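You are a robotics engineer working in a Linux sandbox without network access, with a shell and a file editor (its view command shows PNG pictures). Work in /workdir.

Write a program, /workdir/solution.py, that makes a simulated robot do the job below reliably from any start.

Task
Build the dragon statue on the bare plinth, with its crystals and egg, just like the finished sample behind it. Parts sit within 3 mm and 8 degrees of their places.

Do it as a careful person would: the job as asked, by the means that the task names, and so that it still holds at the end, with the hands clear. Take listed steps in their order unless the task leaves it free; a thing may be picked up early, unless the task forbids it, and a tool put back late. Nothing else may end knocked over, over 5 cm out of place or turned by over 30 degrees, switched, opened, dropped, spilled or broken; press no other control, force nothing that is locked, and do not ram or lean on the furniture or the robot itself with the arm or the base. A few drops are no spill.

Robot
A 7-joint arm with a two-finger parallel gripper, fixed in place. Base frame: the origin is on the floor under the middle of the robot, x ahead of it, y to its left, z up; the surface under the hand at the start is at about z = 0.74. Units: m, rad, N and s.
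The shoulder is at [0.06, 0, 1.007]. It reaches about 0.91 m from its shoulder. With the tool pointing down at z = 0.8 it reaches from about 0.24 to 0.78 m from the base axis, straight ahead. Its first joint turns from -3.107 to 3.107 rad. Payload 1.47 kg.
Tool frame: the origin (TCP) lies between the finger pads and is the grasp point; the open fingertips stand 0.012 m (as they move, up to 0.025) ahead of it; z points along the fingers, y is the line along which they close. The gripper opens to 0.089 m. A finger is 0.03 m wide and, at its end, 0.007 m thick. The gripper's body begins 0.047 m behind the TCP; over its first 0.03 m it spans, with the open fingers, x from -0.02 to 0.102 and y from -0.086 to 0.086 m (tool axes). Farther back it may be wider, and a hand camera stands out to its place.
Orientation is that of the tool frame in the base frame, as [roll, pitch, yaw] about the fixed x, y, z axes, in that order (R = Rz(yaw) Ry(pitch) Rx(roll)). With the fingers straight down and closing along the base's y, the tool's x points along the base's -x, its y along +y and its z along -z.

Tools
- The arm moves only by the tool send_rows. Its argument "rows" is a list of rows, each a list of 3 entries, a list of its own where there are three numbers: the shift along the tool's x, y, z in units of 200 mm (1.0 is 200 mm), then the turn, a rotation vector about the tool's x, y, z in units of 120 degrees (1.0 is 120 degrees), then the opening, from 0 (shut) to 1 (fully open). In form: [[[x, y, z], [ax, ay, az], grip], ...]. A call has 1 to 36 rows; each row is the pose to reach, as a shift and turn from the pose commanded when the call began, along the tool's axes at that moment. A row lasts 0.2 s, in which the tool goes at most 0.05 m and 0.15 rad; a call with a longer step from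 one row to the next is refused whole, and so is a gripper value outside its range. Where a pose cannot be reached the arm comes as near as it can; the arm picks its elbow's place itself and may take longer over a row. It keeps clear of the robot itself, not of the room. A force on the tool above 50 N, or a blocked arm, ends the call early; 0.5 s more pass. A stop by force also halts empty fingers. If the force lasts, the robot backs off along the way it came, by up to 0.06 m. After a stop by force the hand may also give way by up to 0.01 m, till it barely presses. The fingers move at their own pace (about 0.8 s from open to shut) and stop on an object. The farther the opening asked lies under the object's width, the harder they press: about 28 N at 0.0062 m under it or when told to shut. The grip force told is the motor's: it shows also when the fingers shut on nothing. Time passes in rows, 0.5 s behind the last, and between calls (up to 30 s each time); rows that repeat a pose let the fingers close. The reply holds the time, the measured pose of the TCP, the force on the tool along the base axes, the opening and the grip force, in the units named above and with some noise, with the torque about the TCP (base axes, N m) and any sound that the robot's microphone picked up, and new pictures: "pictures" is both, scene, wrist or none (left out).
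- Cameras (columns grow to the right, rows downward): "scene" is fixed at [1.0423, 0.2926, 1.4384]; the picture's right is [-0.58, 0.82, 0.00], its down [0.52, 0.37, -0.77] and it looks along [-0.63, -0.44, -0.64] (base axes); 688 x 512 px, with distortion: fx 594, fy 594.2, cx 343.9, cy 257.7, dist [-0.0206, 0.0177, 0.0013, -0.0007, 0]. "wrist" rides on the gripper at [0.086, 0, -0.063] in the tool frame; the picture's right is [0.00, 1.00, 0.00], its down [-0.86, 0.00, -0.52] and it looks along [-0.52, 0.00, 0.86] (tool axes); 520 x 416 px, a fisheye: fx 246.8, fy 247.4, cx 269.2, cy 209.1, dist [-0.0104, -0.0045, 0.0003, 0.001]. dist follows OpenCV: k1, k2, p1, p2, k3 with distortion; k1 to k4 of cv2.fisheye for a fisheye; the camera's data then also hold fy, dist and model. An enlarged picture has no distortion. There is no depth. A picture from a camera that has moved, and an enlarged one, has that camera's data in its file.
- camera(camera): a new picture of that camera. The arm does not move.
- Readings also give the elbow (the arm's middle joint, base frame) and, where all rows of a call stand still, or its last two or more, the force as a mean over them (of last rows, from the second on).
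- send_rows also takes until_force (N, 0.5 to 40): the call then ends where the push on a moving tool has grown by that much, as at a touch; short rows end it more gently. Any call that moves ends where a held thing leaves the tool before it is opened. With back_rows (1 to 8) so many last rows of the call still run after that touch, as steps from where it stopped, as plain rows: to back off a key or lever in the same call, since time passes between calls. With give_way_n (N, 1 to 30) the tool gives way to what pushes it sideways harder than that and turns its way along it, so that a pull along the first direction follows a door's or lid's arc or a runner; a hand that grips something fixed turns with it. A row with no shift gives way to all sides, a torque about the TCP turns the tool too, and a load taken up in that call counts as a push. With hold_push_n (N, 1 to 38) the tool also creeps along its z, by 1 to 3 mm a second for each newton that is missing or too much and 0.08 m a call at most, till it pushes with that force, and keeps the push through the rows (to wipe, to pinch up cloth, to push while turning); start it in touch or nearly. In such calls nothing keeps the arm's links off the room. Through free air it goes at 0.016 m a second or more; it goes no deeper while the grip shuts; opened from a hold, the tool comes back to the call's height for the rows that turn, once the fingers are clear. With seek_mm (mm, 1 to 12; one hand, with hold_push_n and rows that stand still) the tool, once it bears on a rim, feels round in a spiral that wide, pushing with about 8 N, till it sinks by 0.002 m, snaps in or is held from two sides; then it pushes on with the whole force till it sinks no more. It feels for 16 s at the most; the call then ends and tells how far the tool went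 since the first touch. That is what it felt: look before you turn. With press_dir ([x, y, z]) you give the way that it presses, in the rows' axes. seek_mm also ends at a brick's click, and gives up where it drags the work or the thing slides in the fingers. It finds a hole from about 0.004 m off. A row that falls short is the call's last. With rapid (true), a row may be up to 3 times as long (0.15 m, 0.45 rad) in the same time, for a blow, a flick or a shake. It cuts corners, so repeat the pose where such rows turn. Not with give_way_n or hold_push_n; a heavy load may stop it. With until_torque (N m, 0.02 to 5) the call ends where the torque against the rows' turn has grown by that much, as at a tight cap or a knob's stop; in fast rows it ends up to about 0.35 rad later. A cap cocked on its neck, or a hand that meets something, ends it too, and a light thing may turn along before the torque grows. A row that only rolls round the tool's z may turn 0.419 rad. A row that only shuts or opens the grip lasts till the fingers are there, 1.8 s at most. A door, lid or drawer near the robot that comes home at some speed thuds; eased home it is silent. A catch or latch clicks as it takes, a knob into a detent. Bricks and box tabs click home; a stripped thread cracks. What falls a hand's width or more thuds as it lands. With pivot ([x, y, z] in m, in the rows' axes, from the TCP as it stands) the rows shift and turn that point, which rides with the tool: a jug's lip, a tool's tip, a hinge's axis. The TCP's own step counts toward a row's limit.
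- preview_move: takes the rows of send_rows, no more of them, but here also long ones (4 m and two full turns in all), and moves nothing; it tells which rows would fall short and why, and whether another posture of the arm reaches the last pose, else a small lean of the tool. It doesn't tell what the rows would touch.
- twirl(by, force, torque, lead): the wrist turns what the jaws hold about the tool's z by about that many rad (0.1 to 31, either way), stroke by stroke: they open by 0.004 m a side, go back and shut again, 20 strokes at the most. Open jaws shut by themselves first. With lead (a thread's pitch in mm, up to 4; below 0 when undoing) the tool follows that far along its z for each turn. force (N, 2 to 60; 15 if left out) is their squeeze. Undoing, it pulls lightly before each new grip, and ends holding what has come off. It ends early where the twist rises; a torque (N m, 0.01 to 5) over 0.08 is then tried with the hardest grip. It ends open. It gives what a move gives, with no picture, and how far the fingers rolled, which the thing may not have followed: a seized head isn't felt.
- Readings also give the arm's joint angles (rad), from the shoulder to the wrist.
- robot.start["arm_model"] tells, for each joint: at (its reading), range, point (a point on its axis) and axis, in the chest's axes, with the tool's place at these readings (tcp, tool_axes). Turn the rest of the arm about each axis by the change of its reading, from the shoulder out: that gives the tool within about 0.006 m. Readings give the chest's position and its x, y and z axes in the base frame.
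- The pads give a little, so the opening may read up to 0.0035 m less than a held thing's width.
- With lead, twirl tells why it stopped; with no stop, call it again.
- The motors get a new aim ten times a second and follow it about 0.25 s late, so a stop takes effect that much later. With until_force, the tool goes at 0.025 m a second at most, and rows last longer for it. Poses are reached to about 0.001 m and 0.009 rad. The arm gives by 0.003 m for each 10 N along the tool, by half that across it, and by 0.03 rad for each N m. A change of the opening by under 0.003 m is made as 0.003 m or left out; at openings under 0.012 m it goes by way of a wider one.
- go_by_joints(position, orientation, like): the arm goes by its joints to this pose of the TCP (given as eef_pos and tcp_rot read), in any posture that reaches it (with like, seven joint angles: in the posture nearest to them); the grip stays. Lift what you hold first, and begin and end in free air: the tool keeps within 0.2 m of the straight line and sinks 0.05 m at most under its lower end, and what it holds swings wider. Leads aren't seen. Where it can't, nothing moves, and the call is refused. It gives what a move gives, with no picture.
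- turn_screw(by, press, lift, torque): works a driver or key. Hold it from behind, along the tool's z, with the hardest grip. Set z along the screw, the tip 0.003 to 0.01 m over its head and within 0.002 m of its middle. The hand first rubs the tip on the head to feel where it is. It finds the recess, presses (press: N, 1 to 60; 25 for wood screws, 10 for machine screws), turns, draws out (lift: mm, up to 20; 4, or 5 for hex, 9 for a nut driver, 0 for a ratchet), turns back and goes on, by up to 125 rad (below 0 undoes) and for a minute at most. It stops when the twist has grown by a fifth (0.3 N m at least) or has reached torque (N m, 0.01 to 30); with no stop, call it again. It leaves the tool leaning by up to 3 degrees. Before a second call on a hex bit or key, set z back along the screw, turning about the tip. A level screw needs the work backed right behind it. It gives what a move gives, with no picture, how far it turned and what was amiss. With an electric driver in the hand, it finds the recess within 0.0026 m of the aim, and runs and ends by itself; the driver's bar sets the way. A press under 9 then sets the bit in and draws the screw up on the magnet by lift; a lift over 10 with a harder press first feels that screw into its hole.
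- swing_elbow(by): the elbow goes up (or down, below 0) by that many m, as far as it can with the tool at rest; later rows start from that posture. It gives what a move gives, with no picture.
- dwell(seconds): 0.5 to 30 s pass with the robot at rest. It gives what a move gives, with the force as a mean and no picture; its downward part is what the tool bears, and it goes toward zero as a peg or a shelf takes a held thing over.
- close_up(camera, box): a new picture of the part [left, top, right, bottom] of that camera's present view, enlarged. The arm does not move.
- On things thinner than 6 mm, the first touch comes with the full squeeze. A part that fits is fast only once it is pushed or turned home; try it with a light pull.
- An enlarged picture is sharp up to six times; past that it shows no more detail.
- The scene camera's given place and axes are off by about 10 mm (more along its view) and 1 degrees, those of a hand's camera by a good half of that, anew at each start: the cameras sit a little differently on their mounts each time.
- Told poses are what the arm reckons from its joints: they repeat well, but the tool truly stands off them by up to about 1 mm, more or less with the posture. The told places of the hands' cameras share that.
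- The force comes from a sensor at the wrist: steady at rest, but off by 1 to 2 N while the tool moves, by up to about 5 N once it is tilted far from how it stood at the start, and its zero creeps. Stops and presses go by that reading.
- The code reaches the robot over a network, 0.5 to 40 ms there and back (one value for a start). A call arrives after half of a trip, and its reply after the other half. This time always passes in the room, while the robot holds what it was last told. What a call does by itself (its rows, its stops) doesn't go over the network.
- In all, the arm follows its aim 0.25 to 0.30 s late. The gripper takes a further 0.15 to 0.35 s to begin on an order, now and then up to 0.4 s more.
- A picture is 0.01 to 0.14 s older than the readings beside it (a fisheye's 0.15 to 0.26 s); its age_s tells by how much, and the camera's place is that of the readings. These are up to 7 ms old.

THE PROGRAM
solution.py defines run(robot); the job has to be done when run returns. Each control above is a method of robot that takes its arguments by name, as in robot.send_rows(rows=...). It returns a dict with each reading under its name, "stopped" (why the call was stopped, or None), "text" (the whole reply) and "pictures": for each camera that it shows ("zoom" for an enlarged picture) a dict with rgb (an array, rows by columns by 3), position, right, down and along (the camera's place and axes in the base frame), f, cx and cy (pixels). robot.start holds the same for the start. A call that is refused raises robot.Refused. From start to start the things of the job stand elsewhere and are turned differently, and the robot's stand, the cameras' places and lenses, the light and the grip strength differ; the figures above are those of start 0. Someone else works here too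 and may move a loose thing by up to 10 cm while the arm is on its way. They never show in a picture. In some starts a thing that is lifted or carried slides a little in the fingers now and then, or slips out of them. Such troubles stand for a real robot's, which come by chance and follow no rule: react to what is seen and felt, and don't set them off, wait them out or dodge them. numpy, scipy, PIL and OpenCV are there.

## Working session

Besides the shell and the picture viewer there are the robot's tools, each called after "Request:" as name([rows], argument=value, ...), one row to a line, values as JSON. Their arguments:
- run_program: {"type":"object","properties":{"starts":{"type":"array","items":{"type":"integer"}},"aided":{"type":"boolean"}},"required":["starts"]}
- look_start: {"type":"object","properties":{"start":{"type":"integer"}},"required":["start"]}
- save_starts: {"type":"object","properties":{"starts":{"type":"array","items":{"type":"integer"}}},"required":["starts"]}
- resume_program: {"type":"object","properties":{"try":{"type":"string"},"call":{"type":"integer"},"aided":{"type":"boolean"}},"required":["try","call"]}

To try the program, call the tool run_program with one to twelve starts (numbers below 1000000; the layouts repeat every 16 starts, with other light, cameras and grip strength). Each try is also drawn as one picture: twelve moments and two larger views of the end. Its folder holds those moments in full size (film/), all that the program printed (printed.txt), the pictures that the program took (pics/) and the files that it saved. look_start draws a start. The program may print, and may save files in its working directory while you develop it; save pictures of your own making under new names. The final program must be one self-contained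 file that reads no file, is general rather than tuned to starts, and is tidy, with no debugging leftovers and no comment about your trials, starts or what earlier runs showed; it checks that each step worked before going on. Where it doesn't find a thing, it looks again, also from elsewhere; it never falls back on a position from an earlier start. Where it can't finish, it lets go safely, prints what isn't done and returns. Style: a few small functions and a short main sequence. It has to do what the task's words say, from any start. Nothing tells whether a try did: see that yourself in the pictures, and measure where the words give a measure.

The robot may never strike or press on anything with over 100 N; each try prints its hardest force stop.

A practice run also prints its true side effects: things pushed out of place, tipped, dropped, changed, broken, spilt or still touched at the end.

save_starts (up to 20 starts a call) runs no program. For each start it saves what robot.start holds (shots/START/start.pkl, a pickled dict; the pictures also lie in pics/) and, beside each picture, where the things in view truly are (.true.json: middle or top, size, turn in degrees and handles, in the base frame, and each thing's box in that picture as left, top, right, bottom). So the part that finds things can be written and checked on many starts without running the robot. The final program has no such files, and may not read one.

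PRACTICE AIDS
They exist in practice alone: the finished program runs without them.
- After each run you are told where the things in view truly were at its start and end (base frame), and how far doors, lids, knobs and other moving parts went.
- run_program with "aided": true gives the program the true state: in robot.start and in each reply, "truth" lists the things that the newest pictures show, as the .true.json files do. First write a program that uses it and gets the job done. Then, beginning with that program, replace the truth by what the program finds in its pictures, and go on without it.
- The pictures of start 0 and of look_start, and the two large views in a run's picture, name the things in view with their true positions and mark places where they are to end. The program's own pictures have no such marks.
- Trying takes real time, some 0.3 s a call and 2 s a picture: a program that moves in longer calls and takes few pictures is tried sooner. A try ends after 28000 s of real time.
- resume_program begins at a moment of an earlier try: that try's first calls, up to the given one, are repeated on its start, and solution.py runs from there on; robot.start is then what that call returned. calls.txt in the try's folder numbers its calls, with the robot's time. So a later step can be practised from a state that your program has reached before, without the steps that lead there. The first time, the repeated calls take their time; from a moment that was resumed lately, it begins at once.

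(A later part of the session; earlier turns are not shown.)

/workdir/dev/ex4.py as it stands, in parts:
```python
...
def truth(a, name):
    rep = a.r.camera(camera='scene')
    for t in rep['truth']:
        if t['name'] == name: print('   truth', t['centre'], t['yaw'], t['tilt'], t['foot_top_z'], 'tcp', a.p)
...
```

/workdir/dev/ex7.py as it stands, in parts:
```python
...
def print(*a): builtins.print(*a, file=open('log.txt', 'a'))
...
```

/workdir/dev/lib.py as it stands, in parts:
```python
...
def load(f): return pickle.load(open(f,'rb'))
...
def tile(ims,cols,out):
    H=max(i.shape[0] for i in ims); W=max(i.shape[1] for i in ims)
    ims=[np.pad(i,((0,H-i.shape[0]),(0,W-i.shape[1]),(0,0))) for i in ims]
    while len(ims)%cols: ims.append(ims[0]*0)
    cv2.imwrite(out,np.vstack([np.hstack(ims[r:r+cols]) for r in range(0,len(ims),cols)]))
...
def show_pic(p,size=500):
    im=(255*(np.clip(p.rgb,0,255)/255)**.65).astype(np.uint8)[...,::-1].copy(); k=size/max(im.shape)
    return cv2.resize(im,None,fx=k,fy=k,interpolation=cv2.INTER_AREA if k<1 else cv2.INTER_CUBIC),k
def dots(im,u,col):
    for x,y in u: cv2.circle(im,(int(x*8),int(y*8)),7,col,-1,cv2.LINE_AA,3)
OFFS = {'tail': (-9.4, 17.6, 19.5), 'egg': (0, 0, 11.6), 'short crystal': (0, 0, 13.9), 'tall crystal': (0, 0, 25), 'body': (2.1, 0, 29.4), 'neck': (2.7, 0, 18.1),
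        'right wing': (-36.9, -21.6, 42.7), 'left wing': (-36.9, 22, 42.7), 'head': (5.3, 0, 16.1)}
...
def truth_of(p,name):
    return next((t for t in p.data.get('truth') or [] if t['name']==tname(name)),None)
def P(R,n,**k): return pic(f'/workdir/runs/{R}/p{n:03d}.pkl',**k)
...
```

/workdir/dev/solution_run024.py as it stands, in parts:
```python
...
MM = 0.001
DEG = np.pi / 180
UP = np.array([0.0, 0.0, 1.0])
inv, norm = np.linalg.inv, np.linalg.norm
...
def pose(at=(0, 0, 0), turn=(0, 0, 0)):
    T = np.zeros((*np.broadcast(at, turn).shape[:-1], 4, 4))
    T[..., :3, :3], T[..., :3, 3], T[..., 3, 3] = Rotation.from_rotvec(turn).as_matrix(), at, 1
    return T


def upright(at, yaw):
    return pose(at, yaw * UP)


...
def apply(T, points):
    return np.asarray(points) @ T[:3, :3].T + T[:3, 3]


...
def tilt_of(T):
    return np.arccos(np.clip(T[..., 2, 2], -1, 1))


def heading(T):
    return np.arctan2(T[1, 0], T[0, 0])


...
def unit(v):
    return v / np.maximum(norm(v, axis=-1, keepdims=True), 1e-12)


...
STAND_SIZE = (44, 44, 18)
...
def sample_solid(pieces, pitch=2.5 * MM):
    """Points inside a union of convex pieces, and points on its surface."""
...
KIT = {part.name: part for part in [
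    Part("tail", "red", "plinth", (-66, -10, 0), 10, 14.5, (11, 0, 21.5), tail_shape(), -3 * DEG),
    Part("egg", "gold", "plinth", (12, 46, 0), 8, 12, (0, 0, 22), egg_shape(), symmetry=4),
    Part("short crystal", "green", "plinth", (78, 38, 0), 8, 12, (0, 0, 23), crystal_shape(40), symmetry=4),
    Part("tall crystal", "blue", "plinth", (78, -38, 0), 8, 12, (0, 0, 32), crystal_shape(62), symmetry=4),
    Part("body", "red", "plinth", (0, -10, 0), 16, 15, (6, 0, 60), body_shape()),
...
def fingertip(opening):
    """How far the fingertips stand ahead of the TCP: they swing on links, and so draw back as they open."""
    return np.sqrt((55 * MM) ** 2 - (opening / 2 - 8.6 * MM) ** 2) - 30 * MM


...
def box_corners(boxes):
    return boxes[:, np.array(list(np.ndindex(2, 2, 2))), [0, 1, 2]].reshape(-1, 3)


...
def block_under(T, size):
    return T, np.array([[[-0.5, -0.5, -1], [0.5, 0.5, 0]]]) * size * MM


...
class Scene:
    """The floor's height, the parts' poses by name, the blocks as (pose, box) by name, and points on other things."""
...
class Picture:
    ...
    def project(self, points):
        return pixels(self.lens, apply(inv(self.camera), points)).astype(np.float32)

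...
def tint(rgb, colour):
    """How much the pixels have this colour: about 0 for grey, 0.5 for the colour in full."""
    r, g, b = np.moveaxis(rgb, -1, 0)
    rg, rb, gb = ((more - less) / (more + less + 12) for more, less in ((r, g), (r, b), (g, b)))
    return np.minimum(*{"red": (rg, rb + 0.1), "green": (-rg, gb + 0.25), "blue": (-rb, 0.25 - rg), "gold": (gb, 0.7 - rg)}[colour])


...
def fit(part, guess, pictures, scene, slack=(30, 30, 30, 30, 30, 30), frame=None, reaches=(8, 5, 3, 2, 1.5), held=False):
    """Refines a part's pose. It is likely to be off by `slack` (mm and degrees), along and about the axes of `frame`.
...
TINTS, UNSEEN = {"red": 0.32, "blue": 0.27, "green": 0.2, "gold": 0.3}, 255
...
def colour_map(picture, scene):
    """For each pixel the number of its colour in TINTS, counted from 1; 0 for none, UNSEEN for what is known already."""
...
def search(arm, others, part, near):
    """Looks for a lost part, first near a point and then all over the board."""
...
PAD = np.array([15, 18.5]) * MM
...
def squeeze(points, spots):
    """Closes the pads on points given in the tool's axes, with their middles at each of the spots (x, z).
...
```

View /workdir/v/t40.png

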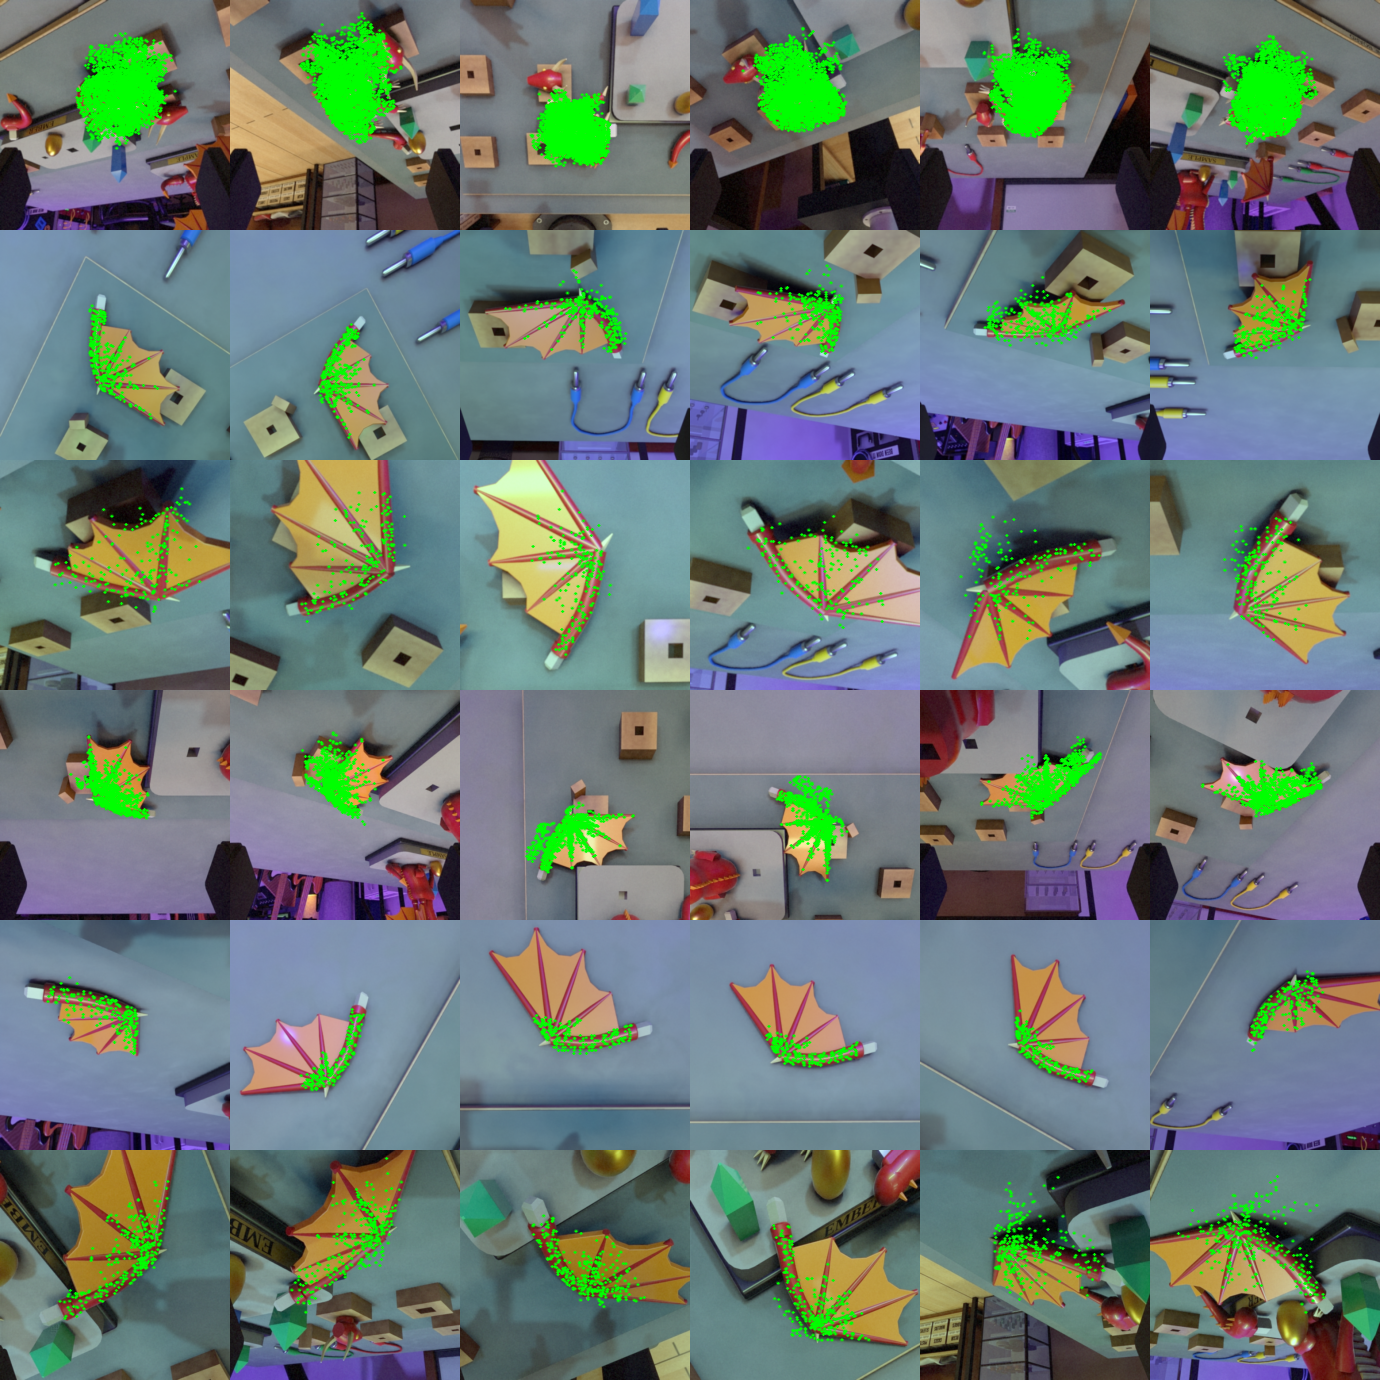

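```bash
cd /workdir && cat > dev/t41.py <<'E'
exec(open('/workdir/dev/lib.py').read())
import sys
def cases(pattern='023*'):
    for f in sorted(glob.glob(f'/workdir/runs/{pattern}/k*_identify.pkl')):
        R=f.split('/')[-2]; d=NS(**load(f)); d.R=R; d.k=int(f.split('/')[-1][1:4]); d.name=d.part; d.part=KIT[d.part]; d.others=Scene(**d.others)
        last=P(R,d.n); d.truth=truth_of(last,d.name)
        if d.truth is None or norm(d.lump.mean(0)-d.truth['centre'])>.07: continue
        d.pics=lambda d=d:[P(d.R,n) for n in range(d.n-5,d.n+1)]
        yield d
def right(d,T):
    return norm(apply(T,np.array(OFFS[d.name])*MM)-d.truth['centre'])<4.5*MM and abs(tilt_of(T)/DEG-d.truth['tilt'])<8
def skin_normals(part,count,seed=0):
    pts=part.surface[np.random.default_rng(seed).choice(len(part.surface),count)]
    hs=[]; ns=[]
    for piece in part.pieces:
        faces=ConvexHull(piece).equations; above=pts@faces[:,:3].T+faces[:,3]; hs.append(above.max(1)); ns.append(faces[above.argmax(1),:3])
    k=np.argmin(hs,0); return pts,np.array(ns)[k,np.arange(count)],k<len(part.skin)
def swarm(part,pictures,others,lump,N=1500,its=50,count=90,halo=1.0,out=5*MM,cap=.4):
    rng=np.random.default_rng(0); pts,nrm,skin=skin_normals(part,count); pts=pts-part.centre_of_mass
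    maps=[]
    for p in pictures:
        m=np.clip(tint(p.rgb,part.colour),0,cap)/cap; m[colour_map(p,others)==UNSEEN]=.4; maps.append(m.astype(np.float32))
    def score(poses,blur):
        R=poses[:,:3,:3].transpose(0,2,1).astype(np.float32); x=(pts@R+poses[:,None,:3,3]).astype(np.float32); n=(nrm@R).astype(np.float32); s=0
        for p,m in zip(pictures,blur):
            facing=(n@unit(p.eye-lump.mean(0)).astype(np.float32)); rim=np.exp(-(facing/.35)**2)
            a,b=(cv2.remap(m,p.project(x+o*n),None,cv2.INTER_LINEAR,borderValue=.4) for o in (-1*MM,out))
            w=np.where(skin,1,-1.*(facing>0))
            s=s+((a-.4)*w).mean(1)-halo*(b*rim).sum(1)/rim.sum(1)*.5
        return s/len(pictures)+np.minimum(x[...,2].min(1)-others.floor,0)*20
    poses=pose(lump.mean(0)+rng.normal(0,part.radius/5,(N,3)),Rotation.random(N,random_state=0).as_rotvec())
    for stage,(size,keep) in enumerate([(.3,N),(.15,N//4),(.07,N//10)]):
        blur=[cv2.GaussianBlur(m,(0,0),size*part.radius*.4*p.lens['f']/norm(p.eye-lump.mean(0))) for p,m in zip(pictures,maps)]
        best=score(poses,blur); k=np.argsort(-best)[:keep]; poses,best=poses[k],best[k]
        for it in range(its//3*(stage+1)//2+2):
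            trial=poses@pose(*(rng.normal(0,size*.7,(2,len(poses),3))*[[[part.radius*.6]],[[1]]]*rng.uniform(.2,1,(2,len(poses),1))))
            s=score(trial,blur); better=s>best; poses[better],best[better]=trial[better],s[better]
    k=np.argsort(-best); return poses[k]@pose(-part.centre_of_mass),best[k]
def distinct(part,poses,count):
    clouds=part.surface[::len(part.surface)//20]@poses[:,:3,:3].transpose(0,2,1)+poses[:,None,:3,3]; left=np.ones(len(poses),bool); out=[]
    while left.any() and len(out)<count:
        k=left.argmax(); out.append(poses[k]); left&=norm(clouds-clouds[k],axis=2).mean(1)>part.radius/6
    return out
if __name__=='__main__':
  for d in cases():
    if right(d,d.pose) and not ('all' in sys.argv and d.k%3==0): continue
    pics=d.pics(); t=time.time(); poses,best=swarm(d.part,pics,d.others,d.lump); t1=time.time()-t; res=[]
    for T in distinct(d.part,poses,12):
        r=fit(d.part,T,pics,d.others,reaches=(8,5,3,1.5)); res.append('%d%s'%(r.share*100,'*' if right(d,r.pose) else ''))
    print(d.R[-2:],d.k,d.name,'%.1fs %.1fs'%(t1,time.time()-t-t1),' '.join(res),flush=True)
E
timeout 550 python3 dev/t41.py
```

```text
70 29 right wing 1.4s 5.4s 33 82* 28 26 47 83* 31 30 23 27 28 82*
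70 34 right wing 1.3s 6.0s 81* 26 66* 27 68 37 28* 26 34 21 29 23
70 38 left wing 1.5s 5.3s 85* 32 21 25 24 29 28 33 60 33 26 24
71 32 left wing 1.5s 6.1s 90* 89* 22 33 33 26 27 47 21 23 23 77*
72 28 body 1.4s 5.5s 80* 24 25 35 44 34 37 38 18 75* 29 32
72 29 body 1.3s 5.3s 81* 36 34 31 21 35 30 25 78* 21 19 17
73 34 right wing 1.5s 6.5s 83* 34 84* 31 36 20 28 24 25 32 39 20
74 34 right wing 1.5s 6.2s 87* 28 88* 87* 45 30 26 28 22 88* 22 36
74 65 head 1.5s 2.4s 89* 42 89* 41 38 41 41 32 37 37 38 85*
75 35 right wing 1.6s 5.9s 83* 86* 23 31 37 58 28 21 28 37 22 26
76 32 right wing 1.4s 5.9s 82* 30 42 28 25 38 32 26 37 24 36 27
76 35 right wing 1.5s 5.7s 29 51 36 84* 30 22 33 52 40 23 50 28
76 51 head 1.5s 2.3s 81* 51 47 81* 49 49 80 68 69* 46 81* 58
77 31 right wing 1.4s 6.2s 78* 23 44* 24 76* 22 33* 21 67* 22 27 16
77 41 left wing 1.6s 6.2s 87* 55 27 29 27 21 37 37 21 34 28 43
77 42 left wing 1.5s 5.7s 51 28 35 25 86* 23 59 29 21 23 30 33
```

```bash
cd /workdir && timeout 570 python3 dev/t41.py all | awk '{ok=0; for(i=1;i<=NF;i++) if($i ~ /\*$/){ok=1}; print}' | cut -c1-90
```

```text
70 6 egg 1.4s 2.0s 87* 86* 57 85* 82* 88* 86* 88* 84* 48 88* 65
70 15 tall crystal 1.5s 2.0s 79* 93* 66* 66* 93* 92* 93* 45 42* 46 45 93*
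70 29 right wing 1.5s 5.6s 33 82* 28 26 47 83* 31 30 23 27 28 82*
70 30 right wing 1.4s 5.6s 86* 30 29 24 87* 34* 33* 31 66* 34 86* 30
70 34 right wing 1.4s 6.1s 81* 26 66* 27 68 37 28* 26 34 21 29 23
70 36 left wing 1.6s 5.6s 86* 24 20 23 30 32 32 28 23 26 23 22
70 38 left wing 1.5s 5.3s 85* 32 21 25 24 29 28 33 60 33 26 24
70 51 head 1.4s 2.1s 86* 86* 86* 86* 79* 85* 50 43* 34 39 50 38
71 3 tail 1.4s 3.0s 85* 85* 69* 84* 37 85* 36 35 52 39 45 82*
71 32 left wing 1.4s 5.8s 90* 89* 22 33 33 26 27 47 21 23 23 77*
71 33 left wing 1.5s 6.1s 88* 27 27 69 34 26 22 24 29 20 30 33
71 39 left wing 1.6s 6.2s 90* 26 31 30 91* 90* 25 26 30 21 21 27
72 12 egg 1.4s 1.9s 83* 85* 85* 83* 85* 85* 85* 85* 75* 84* 85* 78*
72 18 short crystal 1.4s 2.1s 87* 87* 87* 87* 87* 88* 87* 86* 47* 42 86* 48
72 28 body 1.4s 5.6s 80* 24 25 35 44 34 37 38 18 75* 29 32
72 29 body 1.4s 5.4s 81* 36 34 31 21 35 30 25 78* 21 19 17
73 12 egg 1.4s 1.7s 88* 84* 88* 82* 82* 88* 84* 86* 88* 88* 83* 87*
73 18 short crystal 1.3s 1.7s 81* 81* 51 81* 80* 37* 37* 81* 81* 81* 38 50
73 24 tall crystal 1.3s 2.0s 83* 83* 83* 83* 86* 54 83* 53 83* 46* 54 83*
73 34 right wing 1.5s 6.4s 83* 34 84* 31 36 20 28 24 25 32 39 20
74 18 tall crystal 1.4s 2.0s 94* 94* 94* 94* 94* 94* 94* 93* 50* 94* 49* 51*
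74 24 neck 1.5s 2.8s 85* 86* 69* 57* 82* 86* 52 56 46 45 41 72*
74 34 right wing 1.5s 6.2s 87* 28 88* 87* 45 30 26 28 22 88* 22 36
74 42 head 1.6s 2.5s 88* 44 88* 86 45 51 44 34 55 42* 78* 58
74 65 head 1.5s 2.4s 89* 42 89* 41 38 41 41 32 37 37 38 85*
74 66 head 1.6s 2.4s 91* 42 45 30 90* 53 73 52 35 40 42 43
75 24 neck 1.5s 2.9s 82* 51 60 41 46 48* 79* 45 46 42 35 41
75 35 right wing 1.8s 6.0s 83* 86* 23 31 37 58 28 21 28 37 22 26
75 36 left wing 1.6s 6.0s 92* 28 32 31 29 32 33 26 35 31 30 25
76 12 egg 1.4s 1.9s 81* 88* 87* 88* 78* 89* 88* 89* 89* 79* 86* 87*
76 18 egg 1.4s 2.1s 89* 69 91* 90* 89* 88* 89* 90* 90* 92* 91* 70
76 32 right wing 1.4s 6.0s 82* 30 42 28 25 38 32 26 37 24 36 27
76 35 right wing 1.7s 6.1s 29 51 36 84* 30 22 33 52 40 23 50 28
76 42 right wing 1.4s 5.4s 36 29 35 30 80* 44 29 36 25 38 41 35
76 51 head 1.4s 2.4s 81* 51 47 81* 49 49 80 68 69* 46 81* 58
77 24 tall crystal 1.4s 2.0s 92* 92* 93* 92* 92* 52* 47* 92* 50* 49* 49* 93*
77 31 right wing 1.5s 5.9s 78* 23 44* 24 76* 22 33* 21 67* 22 27 16
77 39 left wing 1.6s 6.1s 85* 38 33 43 59 36 22 33 33 63 29 26
77 41 left wing 1.5s 6.3s 87* 55 27 29 27 21 37 37 21 34 28 43
77 42 left wing 2.0s 5.9s 51 28 35 25 86* 23 59 29 21 23 30 33
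77 45 head 1.4s 2.4s 89* 46 39 87* 50 62 80* 89* 51 52 47 40
```

```bash
cd /workdir && python3 - <<'E'
exec(open('/workdir/dev/lib.py').read())
import json
ims=[]
for R,ns in [('023_start70',[291,293,295,296]),('023_start77',[333,335,336,338])]:
    for n in ns: ims.append(show_pic(P(R,n),330)[0])
tile(ims,4,'v/a.png')
E
cat dev/t36.py | head -40
```

```text
exec(open('/workdir/dev/lib.py').read())
def stable(points,com):
    rng=np.random.default_rng(0); d=unit(rng.normal(size=(40000,3))); V=points[ConvexHull(points).vertices]-com
    h=(d@V.T).max(1); nb=cKDTree(d).query(d,12)[1]; nxt=nb[np.arange(len(d)),h[nb].argmin(1)]
    for _ in range(12): nxt=nxt[nxt]
    # merge shallow basins
    lab=nxt.copy(); edges=[]
    for k in range(1,12):
        m=lab!=lab[nb[:,k]]; edges+=list(zip(np.maximum(h[m],h[nb[m,k]]),lab[m],lab[nb[m,k]]))
    edges.sort(); par={l:l for l in np.unique(lab)}; bar={}; area={l:(lab==l).mean() for l in par}
    def f(x):
        while par[x]!=x: x=par[x]
        return x
    for e,a,b in edges:
        a,b=f(a),f(b)
        if a!=b:
            if h[a]<h[b]: a,b=b,a
            bar[a]=e-h[a]; par[a]=b
            if bar[a]<.15*MM: area[b]+=area[a]
    for l in sorted(par,key=lambda l:h[l]):
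        if bar.get(l,1)>.15*MM and area[l]>.01: print('   tilt %3.0f az %4.0f h %.1f barrier %.1f area %.2f'%(np.degrees(np.arccos(-d[l,2])),np.degrees(np.arctan2(-d[l,1],-d[l,0])),h[l]/MM,bar.get(l,.099)/MM,area[l]))
for n in ['tail','head','body','neck']:
    p=KIT[n]; print(n,p.centre_of_mass/MM); stable(p.corners,p.centre_of_mass)
    if n!='neck': print(' no trim'); stable(np.vstack((p.skin[:-1] if n=='tail' else p.skin)+p.peg),p.centre_of_mass)
import re
for f in sorted(glob.glob('runs/023*/k*_plan.pkl')):
    k=load(f)
    if k['part'] in('tail','head') and k['start'] is not None and tilt_of(k['start'])>.4:
        T=k['start']; print(k['part'][0],'%.0f/%.0f/%.0f'%(tilt_of(T)/DEG,np.degrees(np.arctan2(T[2,1],T[2,0])),apply(T,KIT[k['part']].centre_of_mass)[2]/MM-756),end='; ')
```

View /workdir/v/a.png

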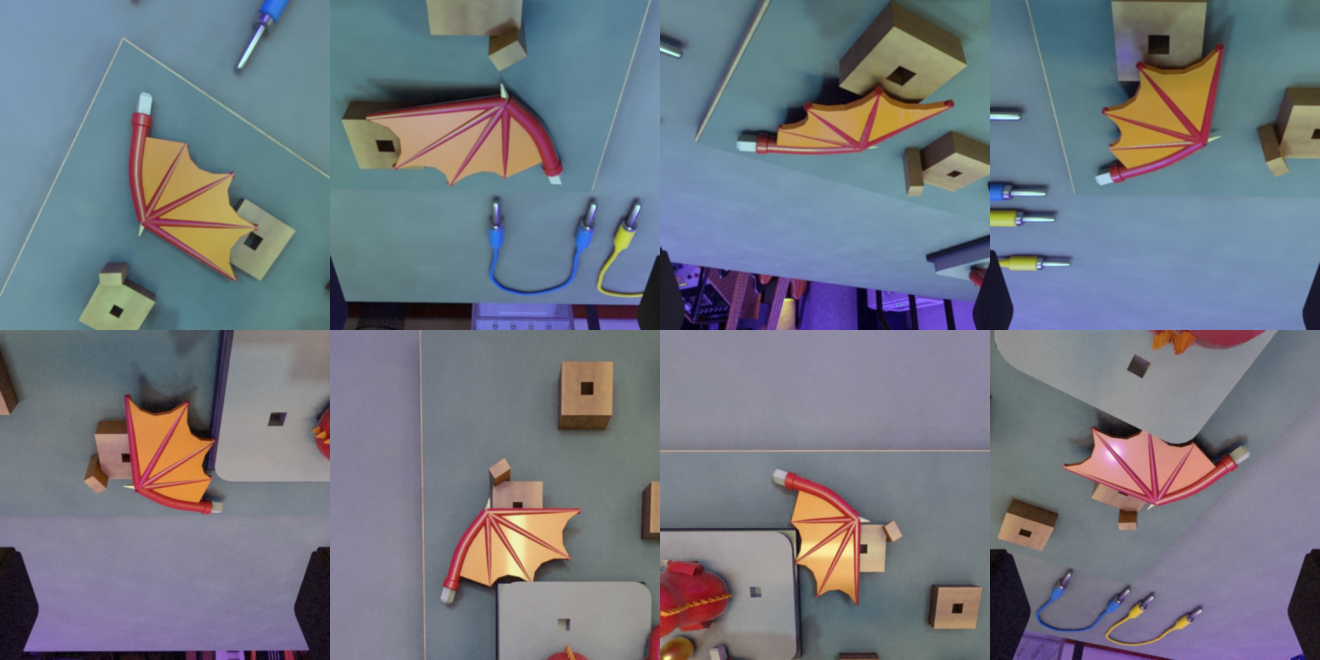

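```bash
cd /workdir && awk '/==== egg/,/==== short/' runs/023_start76/log.txt | grep -v "calibrate\|match_plinth" | cut -c1-210 | sed -n 12,50p; grep -n "" runs/023_start76/calls.txt | sed -n 1,2p
```

```text
 582.9    closed p104 p105 opening 25.7 force [-0.1 -0.7 -0.1] [ 571.3 -122.8  771.6] yaw 80 tilt 104.7 | err [ 0.5 -1.5 -0.3] true yaw 75.0 tilt 104 age 0
 584.8 pick True opening 25.7 of 24.8 call 355 (0.1s)
 605.5 fit_in_hand 0.87 90 tip [0.7 0.3 1.1] turn [ 1.3  0.9 -0.4] open 25.7 [ 640.8 -176.7  841.7] yaw 8 tilt 98.2 | err [ 0.6 -2.8 -1. ] true yaw 7.0 tilt 99 age 0 k7 (0.1s)
 613.0 set_down True (0.0s)
 630.9 locate egg 0.89 [ 739.1 -211.5  799.6] yaw -68 tilt 103.3 | err [-0.7 -3.6 -0.1] true yaw -70.0 tilt 104 age 0 p113 (0.3s)
 663.2 follow_plinth moved [ 0.  -0.  -0.2] 0.1 (1.7s)
 663.2 plan stand cost 0.2 rise 0 lean 49 roll -1.8 width 24.7 risk 2.5 () k8 | pick lean 54 roll -1.1 of 20542 (0.2s)
 682.7    closed p121 p122 opening 23.5 force [-0.2 -0.2 -0.3] [ 739.1 -211.5  799.3] yaw -68 tilt 103.3 | err [-1.7 -3.6 -0.4] true yaw -69.0 tilt 104 age 0
 684.6 pick True opening 23.5 of 24.7 call 419 (0.1s)
 689.8       REFUSED go_by_joints {'position': [0.65, -0.19, 1.13], 'like': [-0.32, 0.2, 0.0, 1.7, 0.0, 1.24, -2.43], 'orientation': [-3.03, 0.21, 2.12]} q [-0.867, 0.679, 0.475, 0.99, 0.639, 1.306, -1.424] it 
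 710.1 fit_in_hand 0.93 151 tip [0.7 0.7 2.3] turn [-0.8 -0.   1.1] open 23.5 [ 650.7 -203.4  832.2] yaw -53 tilt 44.5 | err [-0.2 -1.8  0.5] true yaw -52.0 tilt 44 age 0 k9 (0.1s)
 710.1 plan stand cost 0.2 rise 0 lean 49 roll -1.8 width 23.5 risk 2.5 [] k10 (0.1s)
 730.2 sink 14.7 (0.0s)
 740.4 sink 13.1 (0.0s)
 750.0 sink 14.9 (0.0s)
 759.8 sink 14.6 (0.0s)
 769.7 sink 14.7 (0.0s)
 770.5 plug_in False (0.2s)
 783.9       STOP send_rows stopped in row 13: the held thing left the tool; the commanded pose is now the measured one
 784.9 see_in_hand GONE (0.2s)
 841.4 identify egg 0.24 [ 480.6 -288.   956. ] yaw 22 tilt 93.7 | err [-163.7  -29.7  158.3] true yaw -52.0 tilt 104 age 0 p141 k11 (7.9s)
 875.1 identify egg 0.88 [ 645.7 -243.7  799.4] yaw -174 tilt 103.3 | err [-1.4 -3.6 -0.3] true yaw -52.0 tilt 104 age 0 p147 k12 (8.1s)
 915.4 follow_plinth moved [-0.1 -0.1  0.1] 0.0 (1.6s)
 915.4 plan stand cost 0.2 rise 0 lean 49 roll -1.2 width 24.6 risk 2.8 () k13 | pick lean 54 roll -1.2 of 20432 (0.2s)
 934.9    closed p155 p156 opening 24.0 force [-0.4  0.6 -0.1] [ 645.7 -243.7  799. ] yaw -174 tilt 103.3 | err [-1.4 -2.6 -0.6] true yaw -53.0 tilt 104 age 0
 936.8 pick True opening 24.0 of 24.6 call 592 (0.1s)
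 941.7       REFUSED go_by_joints {'position': [0.65, -0.19, 1.13], 'like': [-0.32, 0.2, 0.0, 1.7, 0.0, 1.24, -2.5], 'orientation': [-3.02, 0.2, 2.19]} q [-1.014, 0.393, 0.351, 1.365, 0.822, 1.367, -1.623] it f
 963.0 fit_in_hand 0.93 153 tip [0.6 0.5 1.8] turn [-2.1  0.1 -0.8] open 24.0 [ 650.8 -203.3  831.9] yaw 3 tilt 43.3 | err [-0.5 -1.4  0.3] true yaw -92.0 tilt 43 age 0 k14 (0.1s)
 963.0 plan stand cost 0.2 rise 0 lean 49 roll -1.1 width 24.0 risk 2.8 [] k15 (0.0s)
 965.5       REFUSED go_by_joints {'position': [0.59, 0.12, 1.13], 'like': [0.23, 0.2, 0.0, 1.7, 0.0, 1.24, -1.08], 'orientation': [2.99, 0.8, 1.24]} q [0.044, 0.625, -0.559, 0.794, 0.103, 1.686, 0.047] it foun
 986.7 sink 12.6 (0.0s)
 996.7 sink 14.0 (0.0s)
1006.9 sink 14.7 (0.0s)
1016.9 sink 14.5 (0.0s)
1026.7 sink 14.6 (0.0s)
1027.5 plug_in False (0.2s)
1030.2       STOP send_rows stopped in row 5: the held thing left the tool; the commanded pose is now the measured one
1031.3 see_in_hand GONE (0.1s)
1087.4 identify egg 0.82 [584.9  48.9 770. ] yaw -174 tilt 100.6 | err [ 0.2 -1.7 -1.1] true yaw -160.0 tilt 104 age 0 p174 k16 (6.9s)
1:1 6.6 s send_rows
2:2 7.6 s dwell
```

```bash
cd /workdir && python3 - <<'E'
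exec(open('/workdir/dev/lib.py').read())
ims=[]
for R,k,ns in [('023_start70',29,[291,293,295,296]),('023_start77',31,[333,335,336,338])]:
    d=NS(**load(f'runs/{R}/k{k:03d}_identify.pkl')); S=d.others['blocks']['right wing'][0]; part=KIT['right wing']
    F=S@upright((0,0,0),part.grip_yaw); print(heading(F)/DEG, heading(S)/DEG)
    for n in ns:
        p=P(R,n); im=(255*(np.clip(p.rgb,0,255)/255)**.65).astype(np.uint8)[...,::-1].copy()
        c=p.project(apply(F,[[.03,0,0]]))[0]; s=330/ (0.09*p.lens['f']/norm(p.eye-F[:3,3]))
        im=cv2.warpAffine(im,np.array([[s,0,165-s*c[0]],[0,s,165-s*c[1]]]),(330,330),flags=cv2.INTER_CUBIC)
        for T,size in [(F@pose(np.array([33.8,0,12.5])*MM),(12,12,30.5)),(S,STAND_SIZE)]:
            dots(im,(p.project(apply(T,box_corners(block_under(T,size)[1])))-c)*s+165,(0,255,0))
        ims.append(im)
tile(ims,4,'v/a.png')
E
```

```text
-57.921897850680054 90.07810214931995
-58.62804710638246 89.37195289361756
```

View /workdir/v/a.png

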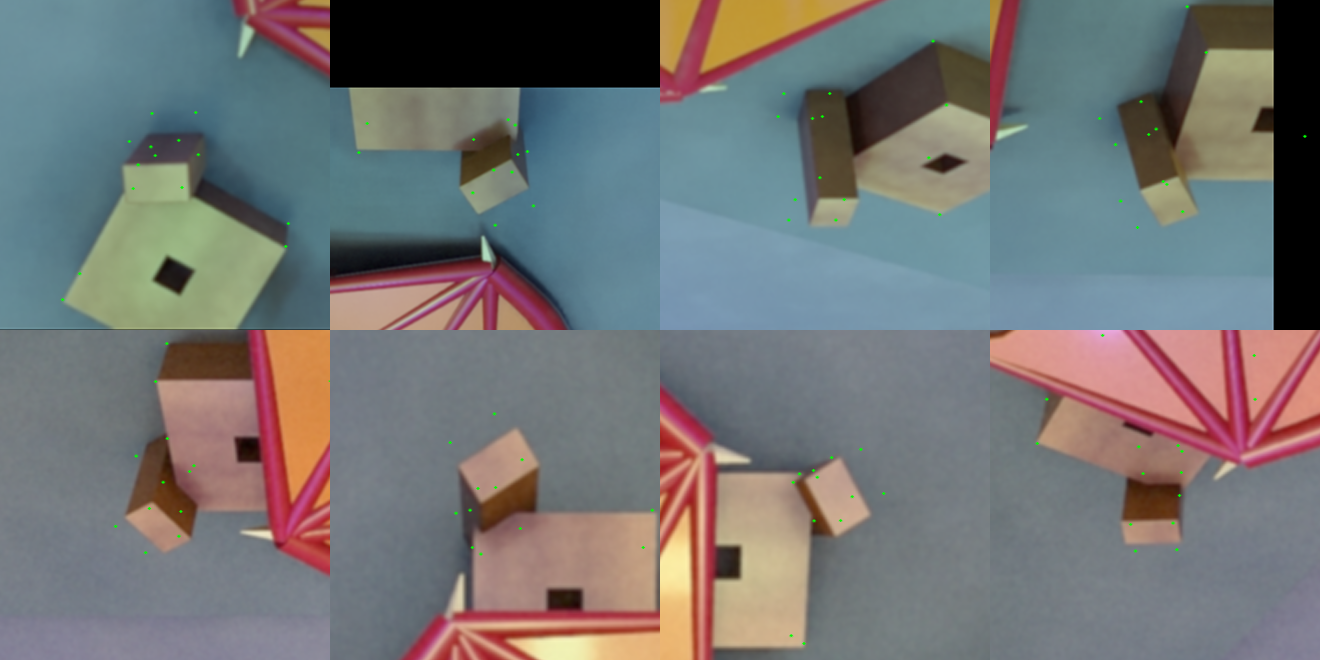

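```bash
cd /workdir && cat > dev/t42.py <<'E'
exec(open('/workdir/dev/lib.py').read())
import re,sys
for R in sorted(glob.glob('runs/'+sys.argv[1])):
    L=open(R+'/log.txt').read().split('\n')
    for i,l in enumerate(L):
        m=re.search(r' plan (\w+) .* risk ([\d.]+) .* k(\d+) \| pick lean (\d+)',l)
        if not m or float(m[2])==0: continue
        d=NS(**load(f'{R}/k{int(m[3]):03d}_plan.pkl')); part=KIT[d.part]
        if not any(n in d.part for n in sys.argv[2].split(',')): continue
        tool,width,_=d.choice; pads=tool@pose((fingertip(width)-PAD[1])*UP)
        solid=sample_solid((part.skin[:-1] if d.part=='tail' else part.skin)+part.peg)[1]
        stops,touch,wedge=squeeze(apply(inv(pads),solid),np.zeros((1,2)))
        ev=[]
        for x in L[i+1:]:
            w=x.split()
            if len(w)<2 or w[1] in('locate','identify','===='): break
            if w[1]=='pick': ev.append('open '+w[4])
            if w[1]=='fit_in_hand': ev.append(re.sub(r' +',' ',re.search(r'(\d\.\d\d) \d+ (tip.*?\] turn.*?\])',x).expand(r'\1 \2')))
            if w[1] in('plug_in','set_down'): ev.append(w[2])
            if w[1]=='sink': ev.append(w[2])
            if 'left the' in x or 'GONE' in x: ev.append('LEFT')
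        t=touch[:,0]/MM
        print(R[-2:],d.part[:5],m[1][:2],'L'+m[4],'w%.1f/%.1f'%(width/MM,stops.sum()/MM),'m %.0f,%.0f %.0f,%.0f'%(15-abs(t[0,0]),18.5-t[0,2],15-abs(t[1,0]),18.5-t[1,2]),'|',' '.join(ev[:7])[:130])
E
python3 dev/t42.py '023*' egg,head,neck,tail
```

```text
70 tail st L36 w11.9/7.5 m 8,4 8,3 | open 9.2 0.88 tip [1.4 0.7 3.4] turn [-0.5 1. -0. ] -1.8 True
70 egg bo L9 w24.8/24.8 m 3,3 4,3 | open 25.1 0.90 tip [-0.6 -0.6 -0.6] turn [-1.5 -0.2 -1. ] True
70 egg st L54 w24.6/24.6 m 13,3 12,3 | open 25.1 0.84 tip [-1. -0.9 -1.5] turn [ 0.4 -1. -2.5] 11.4 12.6 10.5 4.5 True
70 head go L27 w10.1/9.7 m 1,6 1,7 | open 0.0
70 head st L18 w23.5/22.5 m 14,1 12,2 | open 4.1
70 head bo L36 w26.8/26.8 m 4,1 3,2 | open 6.5
70 head bo L18 w39.5/40.0 m 11,5 12,7 | open 37.3 0.88 tip [-6.3 1.8 1.1] turn [-0.8 -0.1 -6.7] True
71 tail bo L54 w11.8/7.8 m 12,1 10,2 | open 8.4 LEFT LEFT
71 tail bo L9 w10.3/10.6 m 9,3 7,3 | open 9.7 0.89 tip [ 0.5 -0. 3.5] turn [ 1.2 -0.2 -0.2] True
71 tail bo L0 w11.2/11.2 m 2,3 2,4 | open 10.8 0.89 tip [-0.3 0.2 1.5] turn [1.7 0.1 1.7] True
71 tail bo L36 w19.3/19.3 m 4,2 5,2 | open 18.7 0.89 tip [ 0.5 -0.6 0.1] turn [1.4 0.1 1.4] True
72 tail bo L0 w10.6/10.6 m 4,3 4,3 | open 10.5 0.92 tip [ 0.5 -0.3 0.2] turn [-1.8 -0.1 -8.4] True
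72 tail bo L0 w12.4/12.9 m 2,6 3,5 | open 10.7 0.89 tip [3.2 0.7 1.1] turn [-17.7 -6.2 -24.9] True
72 tail bo L54 w11.7/7.4 m 6,3 6,3 | open 8.8 0.82 tip [-1.2 0.9 2.2] turn [-0.4 -0.6 1.1] True
72 tail bo L54 w11.6/7.1 m 9,3 11,2 | open 8.8 0.82 tip [-3.3 -0.8 4.3] turn [ 0.3 -1.1 0.2] True
72 egg st L54 w24.1/24.1 m 4,3 5,3 | open 23.2 0.88 tip [-0.6 1.3 1.5] turn [-1.5 -3.4 2.6] 4.1 True
73 tail bo L54 w11.1/11.1 m 5,3 5,3 | open 12.7 LEFT LEFT
73 egg bo L18 w24.6/24.6 m 8,7 8,7 | open 25.7 0.85 tip [-1.2 -1.5 2. ] turn [-3.4 -0.7 -2.7] True
73 egg st L45 w24.6/24.6 m 15,3 15,3 | open 24.5 0.81 tip [-0.4 0.5 -1.3] turn [-0.5 2.3 -0.1] True
73 egg bo L0 w24.7/24.7 m 8,7 8,7 | open 25.7 0.82 tip [-0.6 -0.8 0.5] turn [0. 1.3 1.8] True
73 egg st L54 w24.6/24.6 m 13,3 13,3 | open 23.9 0.89 tip [ 0.1 0. -0.5] turn [-0.3 0.5 -0.5] 0.3 True
74 tail st L45 w9.6/5.7 m 4,1 3,1 | open 0.0
74 tail st L45 w9.6/5.7 m 4,1 3,1 | LEFT open 0.0
74 tail st L45 w9.6/5.7 m 4,1 3,1 | open 0.0
74 tail st L45 w9.6/5.7 m 4,1 3,1 | LEFT open 0.0
74 egg st L54 w23.6/23.6 m 14,2 13,3 | open 20.8 0.80 tip [-0.1 -3.7 3.1] turn [ 9.5 -0.7 -2.2] 12.1 12.4 12.4 12.8 12.6
74 egg st L54 w24.7/24.7 m 13,3 13,3 | open 23.7 0.81 tip [0.8 0. 2.1] turn [-0.7 0.2 -0.9] 0.2 True
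74 neck st L45 w21.5/21.3 m 3,5 5,2 | open 18.4 0.91 tip [0.9 4.2 5.6] turn [-23.9 -2. 15.2] True
74 neck st L36 w21.6/21.7 m 7,4 9,4 | open 20.8 0.91 tip [-1.7 -0.3 1.3] turn [ 1.2 0. -1.1] -0.0 True
74 head st L9 w36.6/-2000.0 m 12,-23 12,-23 | open 31.2 0.37 tip [-2.5 0.3 3.9] turn [ 1.5 0.3 12.3] 0.35 tip [ 0.8 -13.1 8.9] turn [11.9 -6. 2.3] -7.3 False 0.31 tip [-82. 8.8
74 head bo L0 w44.0/44.4 m 6,4 6,8 | open 43.2 0.88 tip [-0.3 -0.9 3.5] turn [ 0.7 2.7 -0.2] True
74 head st L45 w63.1/43.6 m 9,2 11,1 | open 60.5 0.85 tip [-1.3 0.1 2.4] turn [-0. 1. -0.] LEFT 12.1 False LEFT LEFT
75 tail bo L9 w11.1/12.1 m 2,3 2,4 | open 10.5 0.83 tip [-0.9 2.3 0.3] turn [12. 0. 11.9] True
75 tail bo L54 w11.9/7.6 m 6,2 8,1 | open 9.3 0.88 tip [-1.7 1.1 2.2] turn [ 0.4 -0.2 1.5] True
75 tail bo L9 w10.7/10.7 m 11,3 10,3 | open 9.9 0.89 tip [-0.6 -0.6 3. ] turn [-1.2 -0.9 0.9] True
75 tail bo L36 w11.8/11.8 m 3,2 4,1 | open 0.0
75 neck bo L9 w27.7/21.5 m 8,4 6,5 | open 21.7 0.85 tip [ 1. 10.2 0.3] turn [-2.1 -0.6 7.7] True
75 neck bo L27 w10.1/10.0 m 3,5 4,4 | open 9.9 0.94 tip [-0.9 1.2 3.2] turn [-7.4 -1.3 2.4] True
75 neck st L45 w19.4/19.7 m 5,2 4,2 | open 20.1 0.87 tip [ -1.8 -12. 2.7] turn [10.9 -1.9 5.3] 0.4 True
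75 head st L0 w36.7/-2000.0 m 13,-21 13,-21 | open 31.6 0.93 tip [ 0.9 -10.4 11.2] turn [14.3 -0.6 -3.9] -0.8 True
76 egg bo L0 w24.8/24.8 m 8,7 8,7 | open 25.7 0.87 tip [0.7 0.3 1.1] turn [ 1.3 0.9 -0.4] True
76 egg st L54 w24.7/24.7 m 13,3 13,3 | open 23.5 0.93 tip [0.7 0.7 2.3] turn [-0.8 -0. 1.1] 14.7 13.1 14.9 14.6 14.7
76 egg st L54 w24.6/24.6 m 13,3 13,3 | open 24.0 0.93 tip [0.6 0.5 1.8] turn [-2.1 0.1 -0.8] 12.6 14.0 14.7 14.5 14.6
76 egg st L54 w19.4/19.4 m 3,1 5,1 | open 17.5 LEFT
76 head bo L18 w43.9/44.0 m 4,3 6,7 | open 43.2 0.78 tip [-1.5 -0.1 1.7] turn [ 1.2 -0.2 2. ] True
76 head st L45 w63.3/43.6 m 11,2 9,2 | open 60.5 0.89 tip [-0.1 0.4 2. ] turn [0.4 0.7 1.9] 1.9 True
77 tail bo L54 w10.2/10.2 m 6,2 7,2 | open 10.1 0.88 tip [ 4.7 -0.1 1.3] turn [1.9 0.4 1.8] True
77 tail st L36 w10.2/4.4 m 14,1 14,1 | open 8.4 0.83 tip [4.1 4.2 1.1] turn [-3.6 1.2 3.3] LEFT
77 tail bo L45 w11.7/7.6 m 12,2 12,2 | open 8.8 0.84 tip [-3.2 0.7 2.8] turn [-0.8 -1.1 1.2] True
77 tail bo L54 w10.3/10.3 m 6,2 6,2 | open 10.1 0.91 tip [-2.1 0. 0.8] turn [1.4 0.3 0.6] True
77 egg bo L18 w43.6/43.6 m 5,7 7,2 | open 44.4 0.90 tip [ 1.7 0.1 -1. ] turn [-0.1 2.6 -1.9] True
77 egg st L54 w23.6/23.6 m 14,2 14,2 | open 21.3 0.86 tip [ 0.8 0.6 -0. ] turn [-3.6 0.3 -2.1] 1.3 True
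77 head st L9 w14.9/14.3 m 8,2 6,2 | open 14.0 0.86 tip [ 0.6 -1.3 -0.6] turn [ 1.5 0.3 -1.2] 1.4 True
```

```bash
cd /workdir && cat runs/023_start7[135]/printed.txt | head -20; grep -n -B3 -A2 "LOST" runs/023_start75/log.txt | cut -c1-200 | head -12;  grep -n -B3 -A2 "LOST" runs/023_start73/log.txt | cut -c1-200 | tail -8; grep -n -B4 -A3 "STOP.*\(force\|50\)" runs/023_start70/log.txt | cut -c1-260 | head -24
```

```text
there is no place to look from
there is no way to take the right wing
there is no way to take the left wing
The statue is built.
there is no place to look from
The statue is built.
there is no place to look from
The statue is built.
58- 847.2 pick True opening 25.7 of 24.6 call 483 (0.1s)
59- 853.5 INJECT drop egg [479.4 105.1 848.6] opening 0.0 call 489
60- 853.5 see_in_hand GONE (0.2s)
61: 937.4   LOST
62- 937.4 ==== short crystal call 548
63- 953.1 locate short crystal 0.94 [579.9 100.  773.3] yaw 89 tilt 0.1 | err [-0.1 -0.  -0.8] true yaw -90.0 tilt 0 age 0 p155 (0.3s)
--
194-2680.7 match_plinth 0.36 [ 590.5 -190.1  783.5] 90.0 (0.0s)
195-2710.1 calibrate [ 590.6 -189.9  783.7] 90.03 mount [-1.9 -2.7  3.6] [-0.4  0.4  0.5] share 0.84 (1.0s)
196-2710.1 follow_plinth moved [0.  0.2 0.2] 0.0 (1.5s)
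197:2710.1   LOST
198-2710.1 ==== left wing call 1614
220-3044.3 ==== head call 1817
221-3061.7 locate head 0.89 [670.6  -8.7 773.8] yaw 89 tilt 2.3 | err [ 0.1  1.  -0.2] true yaw -91.0 tilt 0 age 0 p472 (0.6s)
--
224-3094.2 fit_in_hand 0.82 132 tip [-1.7  0.1 -1.3] turn [ 0.1 -2.  -1.3] open 23.6 [ 648.7 -100.9  879.7] yaw -10 tilt 14.5 | err [-0.2  0.   0.5] true yaw 175.0 tilt 13 age 0 k40 (0.1s)
225-3094.2 plan goal cost 1.0 rise 2 lean 1 roll -1.7 width 23.6 risk 0.0 []  (0.0s)
226-3102.6 INJECT drop head [ 705.2 -142.7  986.2] opening 0.0 call 1852
227:3129.6   LOST
228-3131.2 END
176-2388.9 match_plinth 0.29 [ 591.4 -173.5  783.2] 90.1 (0.1s)
177-2419.1 calibrate [ 591.4 -188.5  783.3] 90.08 mount [-0.6 -7.9  3.8] [-0.1  0.3 -0.8] share 0.83 (1.1s)
178-2419.1 follow_plinth moved [-0.   0.   0.1] -0.0 (1.6s)
179-2419.1 plan stand cost 0.1 rise 0 lean 48 roll 0.5 width 70.6 risk 9.8 () k33 | pick lean 36 roll -1.8 of 3180 (0.9s)
180:2435.2       STOP send_rows stopped in row 1: the force on the tool passed its limit at 50 N (the readings are from after the stop); the commanded pose is now the measured one
181-2437.2    closed p339 p340 opening 0.0 force [-1.2 -1.7 -1.5] [541.9 -40.9 771.3] yaw 14 tilt 83.6 | err [30.8 20.   1.1] true yaw 149.0 tilt 82 age 0
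182-2439.1 pick False opening 0.0 of 70.6 call 1474 (0.1s)
183-2461.4 locate right wing 0.17 [538.8 -39.4 777.7] yaw -152 tilt 88.1 | err [ 61.9  36.9 -34.6] true yaw 154.0 tilt 81 age 0 p343 (1.6s)
```

```bash
cd /workdir && python3 dev/sumy.py '023*' wing | cut -c1-330
```

```text
70 right wing @1715: L.96 H.90 >g DROP I.85t92 [board 18>23 w14 r6] P H.86 down L.85t89 [board 0>1 w74 r5] P H.94 NONE down I.32t99! I.87t92 [board 9>23 w65 r6] P H.90 down L.87t84 [stand 36>48 w70 r9] STOP Px0.0 L.17t88! I.70t78! FAIL
70 left wing @2572: L.88 H.92 >g DROP I.87t95 [board 18>10 w42 r6] Px0.0 L.45t92! I.65t90! [board 0>5 w73 r5] P H.94 down L.90t77 [stand 54>50 w47 r9] P H.90 >b52 REF REF left down I.87t64 [board 0>21 w42 r6] Px14.9 L.20t57! I.76t83 FAIL
71 right wing @2057: L.96 H.94 >g10 DROP I.83t97 [board 36>40 w14 r4] Px0.0 L.82t90 NONE FAIL
71 left wing @2292: L.94 H.94 >g DROP I.33t171! I.89t98 [board 18>12 w75 r7] Px0.0 L.23t88! I.82t92 [board 9>12 w71 r6] P H.96 NONE down I.91t91 [board 0>2 w55 r7] left Px0.0 L.39t89! I.88t91 NONE FAIL
73 right wing @2185: L.98 DROP GONE I.84t79 [board 9>26 w60 r7] left Px0.0 L.84t83 [board 45>11 w73 r9] left Px0.0 L.40t87! I.63t82! [board 27>18 w15 r5] Px0.0 L.86t85 [board 27>28 w14 r5] P H.94 down L.89t80 FAIL
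73 left wing @2785: L.95 DROP GONE I.42t102! I.44t100! LOST
74 right wing @2242: L.96 H.94 >g DROP I.25t78! LOST
74 left wing @2426: L.96 DROP GONE I.84t64 [stand 18>47 w12 r8] P H.92 >b36 REF left down I.80t92! [board 45>46 w70 r5] P REF left GONE I.47t104! LOST
75 right wing @2455: L.95 DROP GONE I.27t98! LOST
75 left wing @2710: L.94 DROP GONE I.93t66 [stand 45>21 w11 r2] P REF H.86 >s22 in L.89t6 [g] P H.91 >g in L.93 OK
76 right wing @2060: L.86 H.90 >g26 DROP I.56t113! [board 27>48 w10 r4] Px0.0 L.57t113! [board 27>46 w11 r3] Px0.0 L.53t118! I.57t44! [stand 9>51 w11 r5] Px0.0 L.62t42! [stand 9>49 w11 r7] P H.82 >s52 REF inX H.86 >b21 left down I.82t84 FAIL
76 left wing @2778: L.91 DROP GONE I.86t90 [board 0>3 w65 r6] P H.92 down L.84t90 [board 0>10 w64 r5] P H.94 down L.84t76 [board 0>9 w75 r5] Px18.4 L.46t81! I.79t95 [board 9>6 w42 r6] Px55.6 L.80t95 FAIL
77 right wing @2088: L.95 DROP GONE I.33t84! I.82t83 [stand 54>40 w61 r9] left Px0.0 L.24t90! I.65t66 [stand 18>55 w13 r8] left Px0.0 L.83t71 [stand 36>35 w70 r9] Px84.3 L.85t68 [board 36>32 w14 r5] P REF REF H.75 down L.90t61 FAIL
77 left wing @2734: L.93 DROP GONE I.85t103 [board 9>24 w69 r5] Px39.9 SHO L.45t109! I.40t119! I.44t83! I.49t89! I.35t109! LOST
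```

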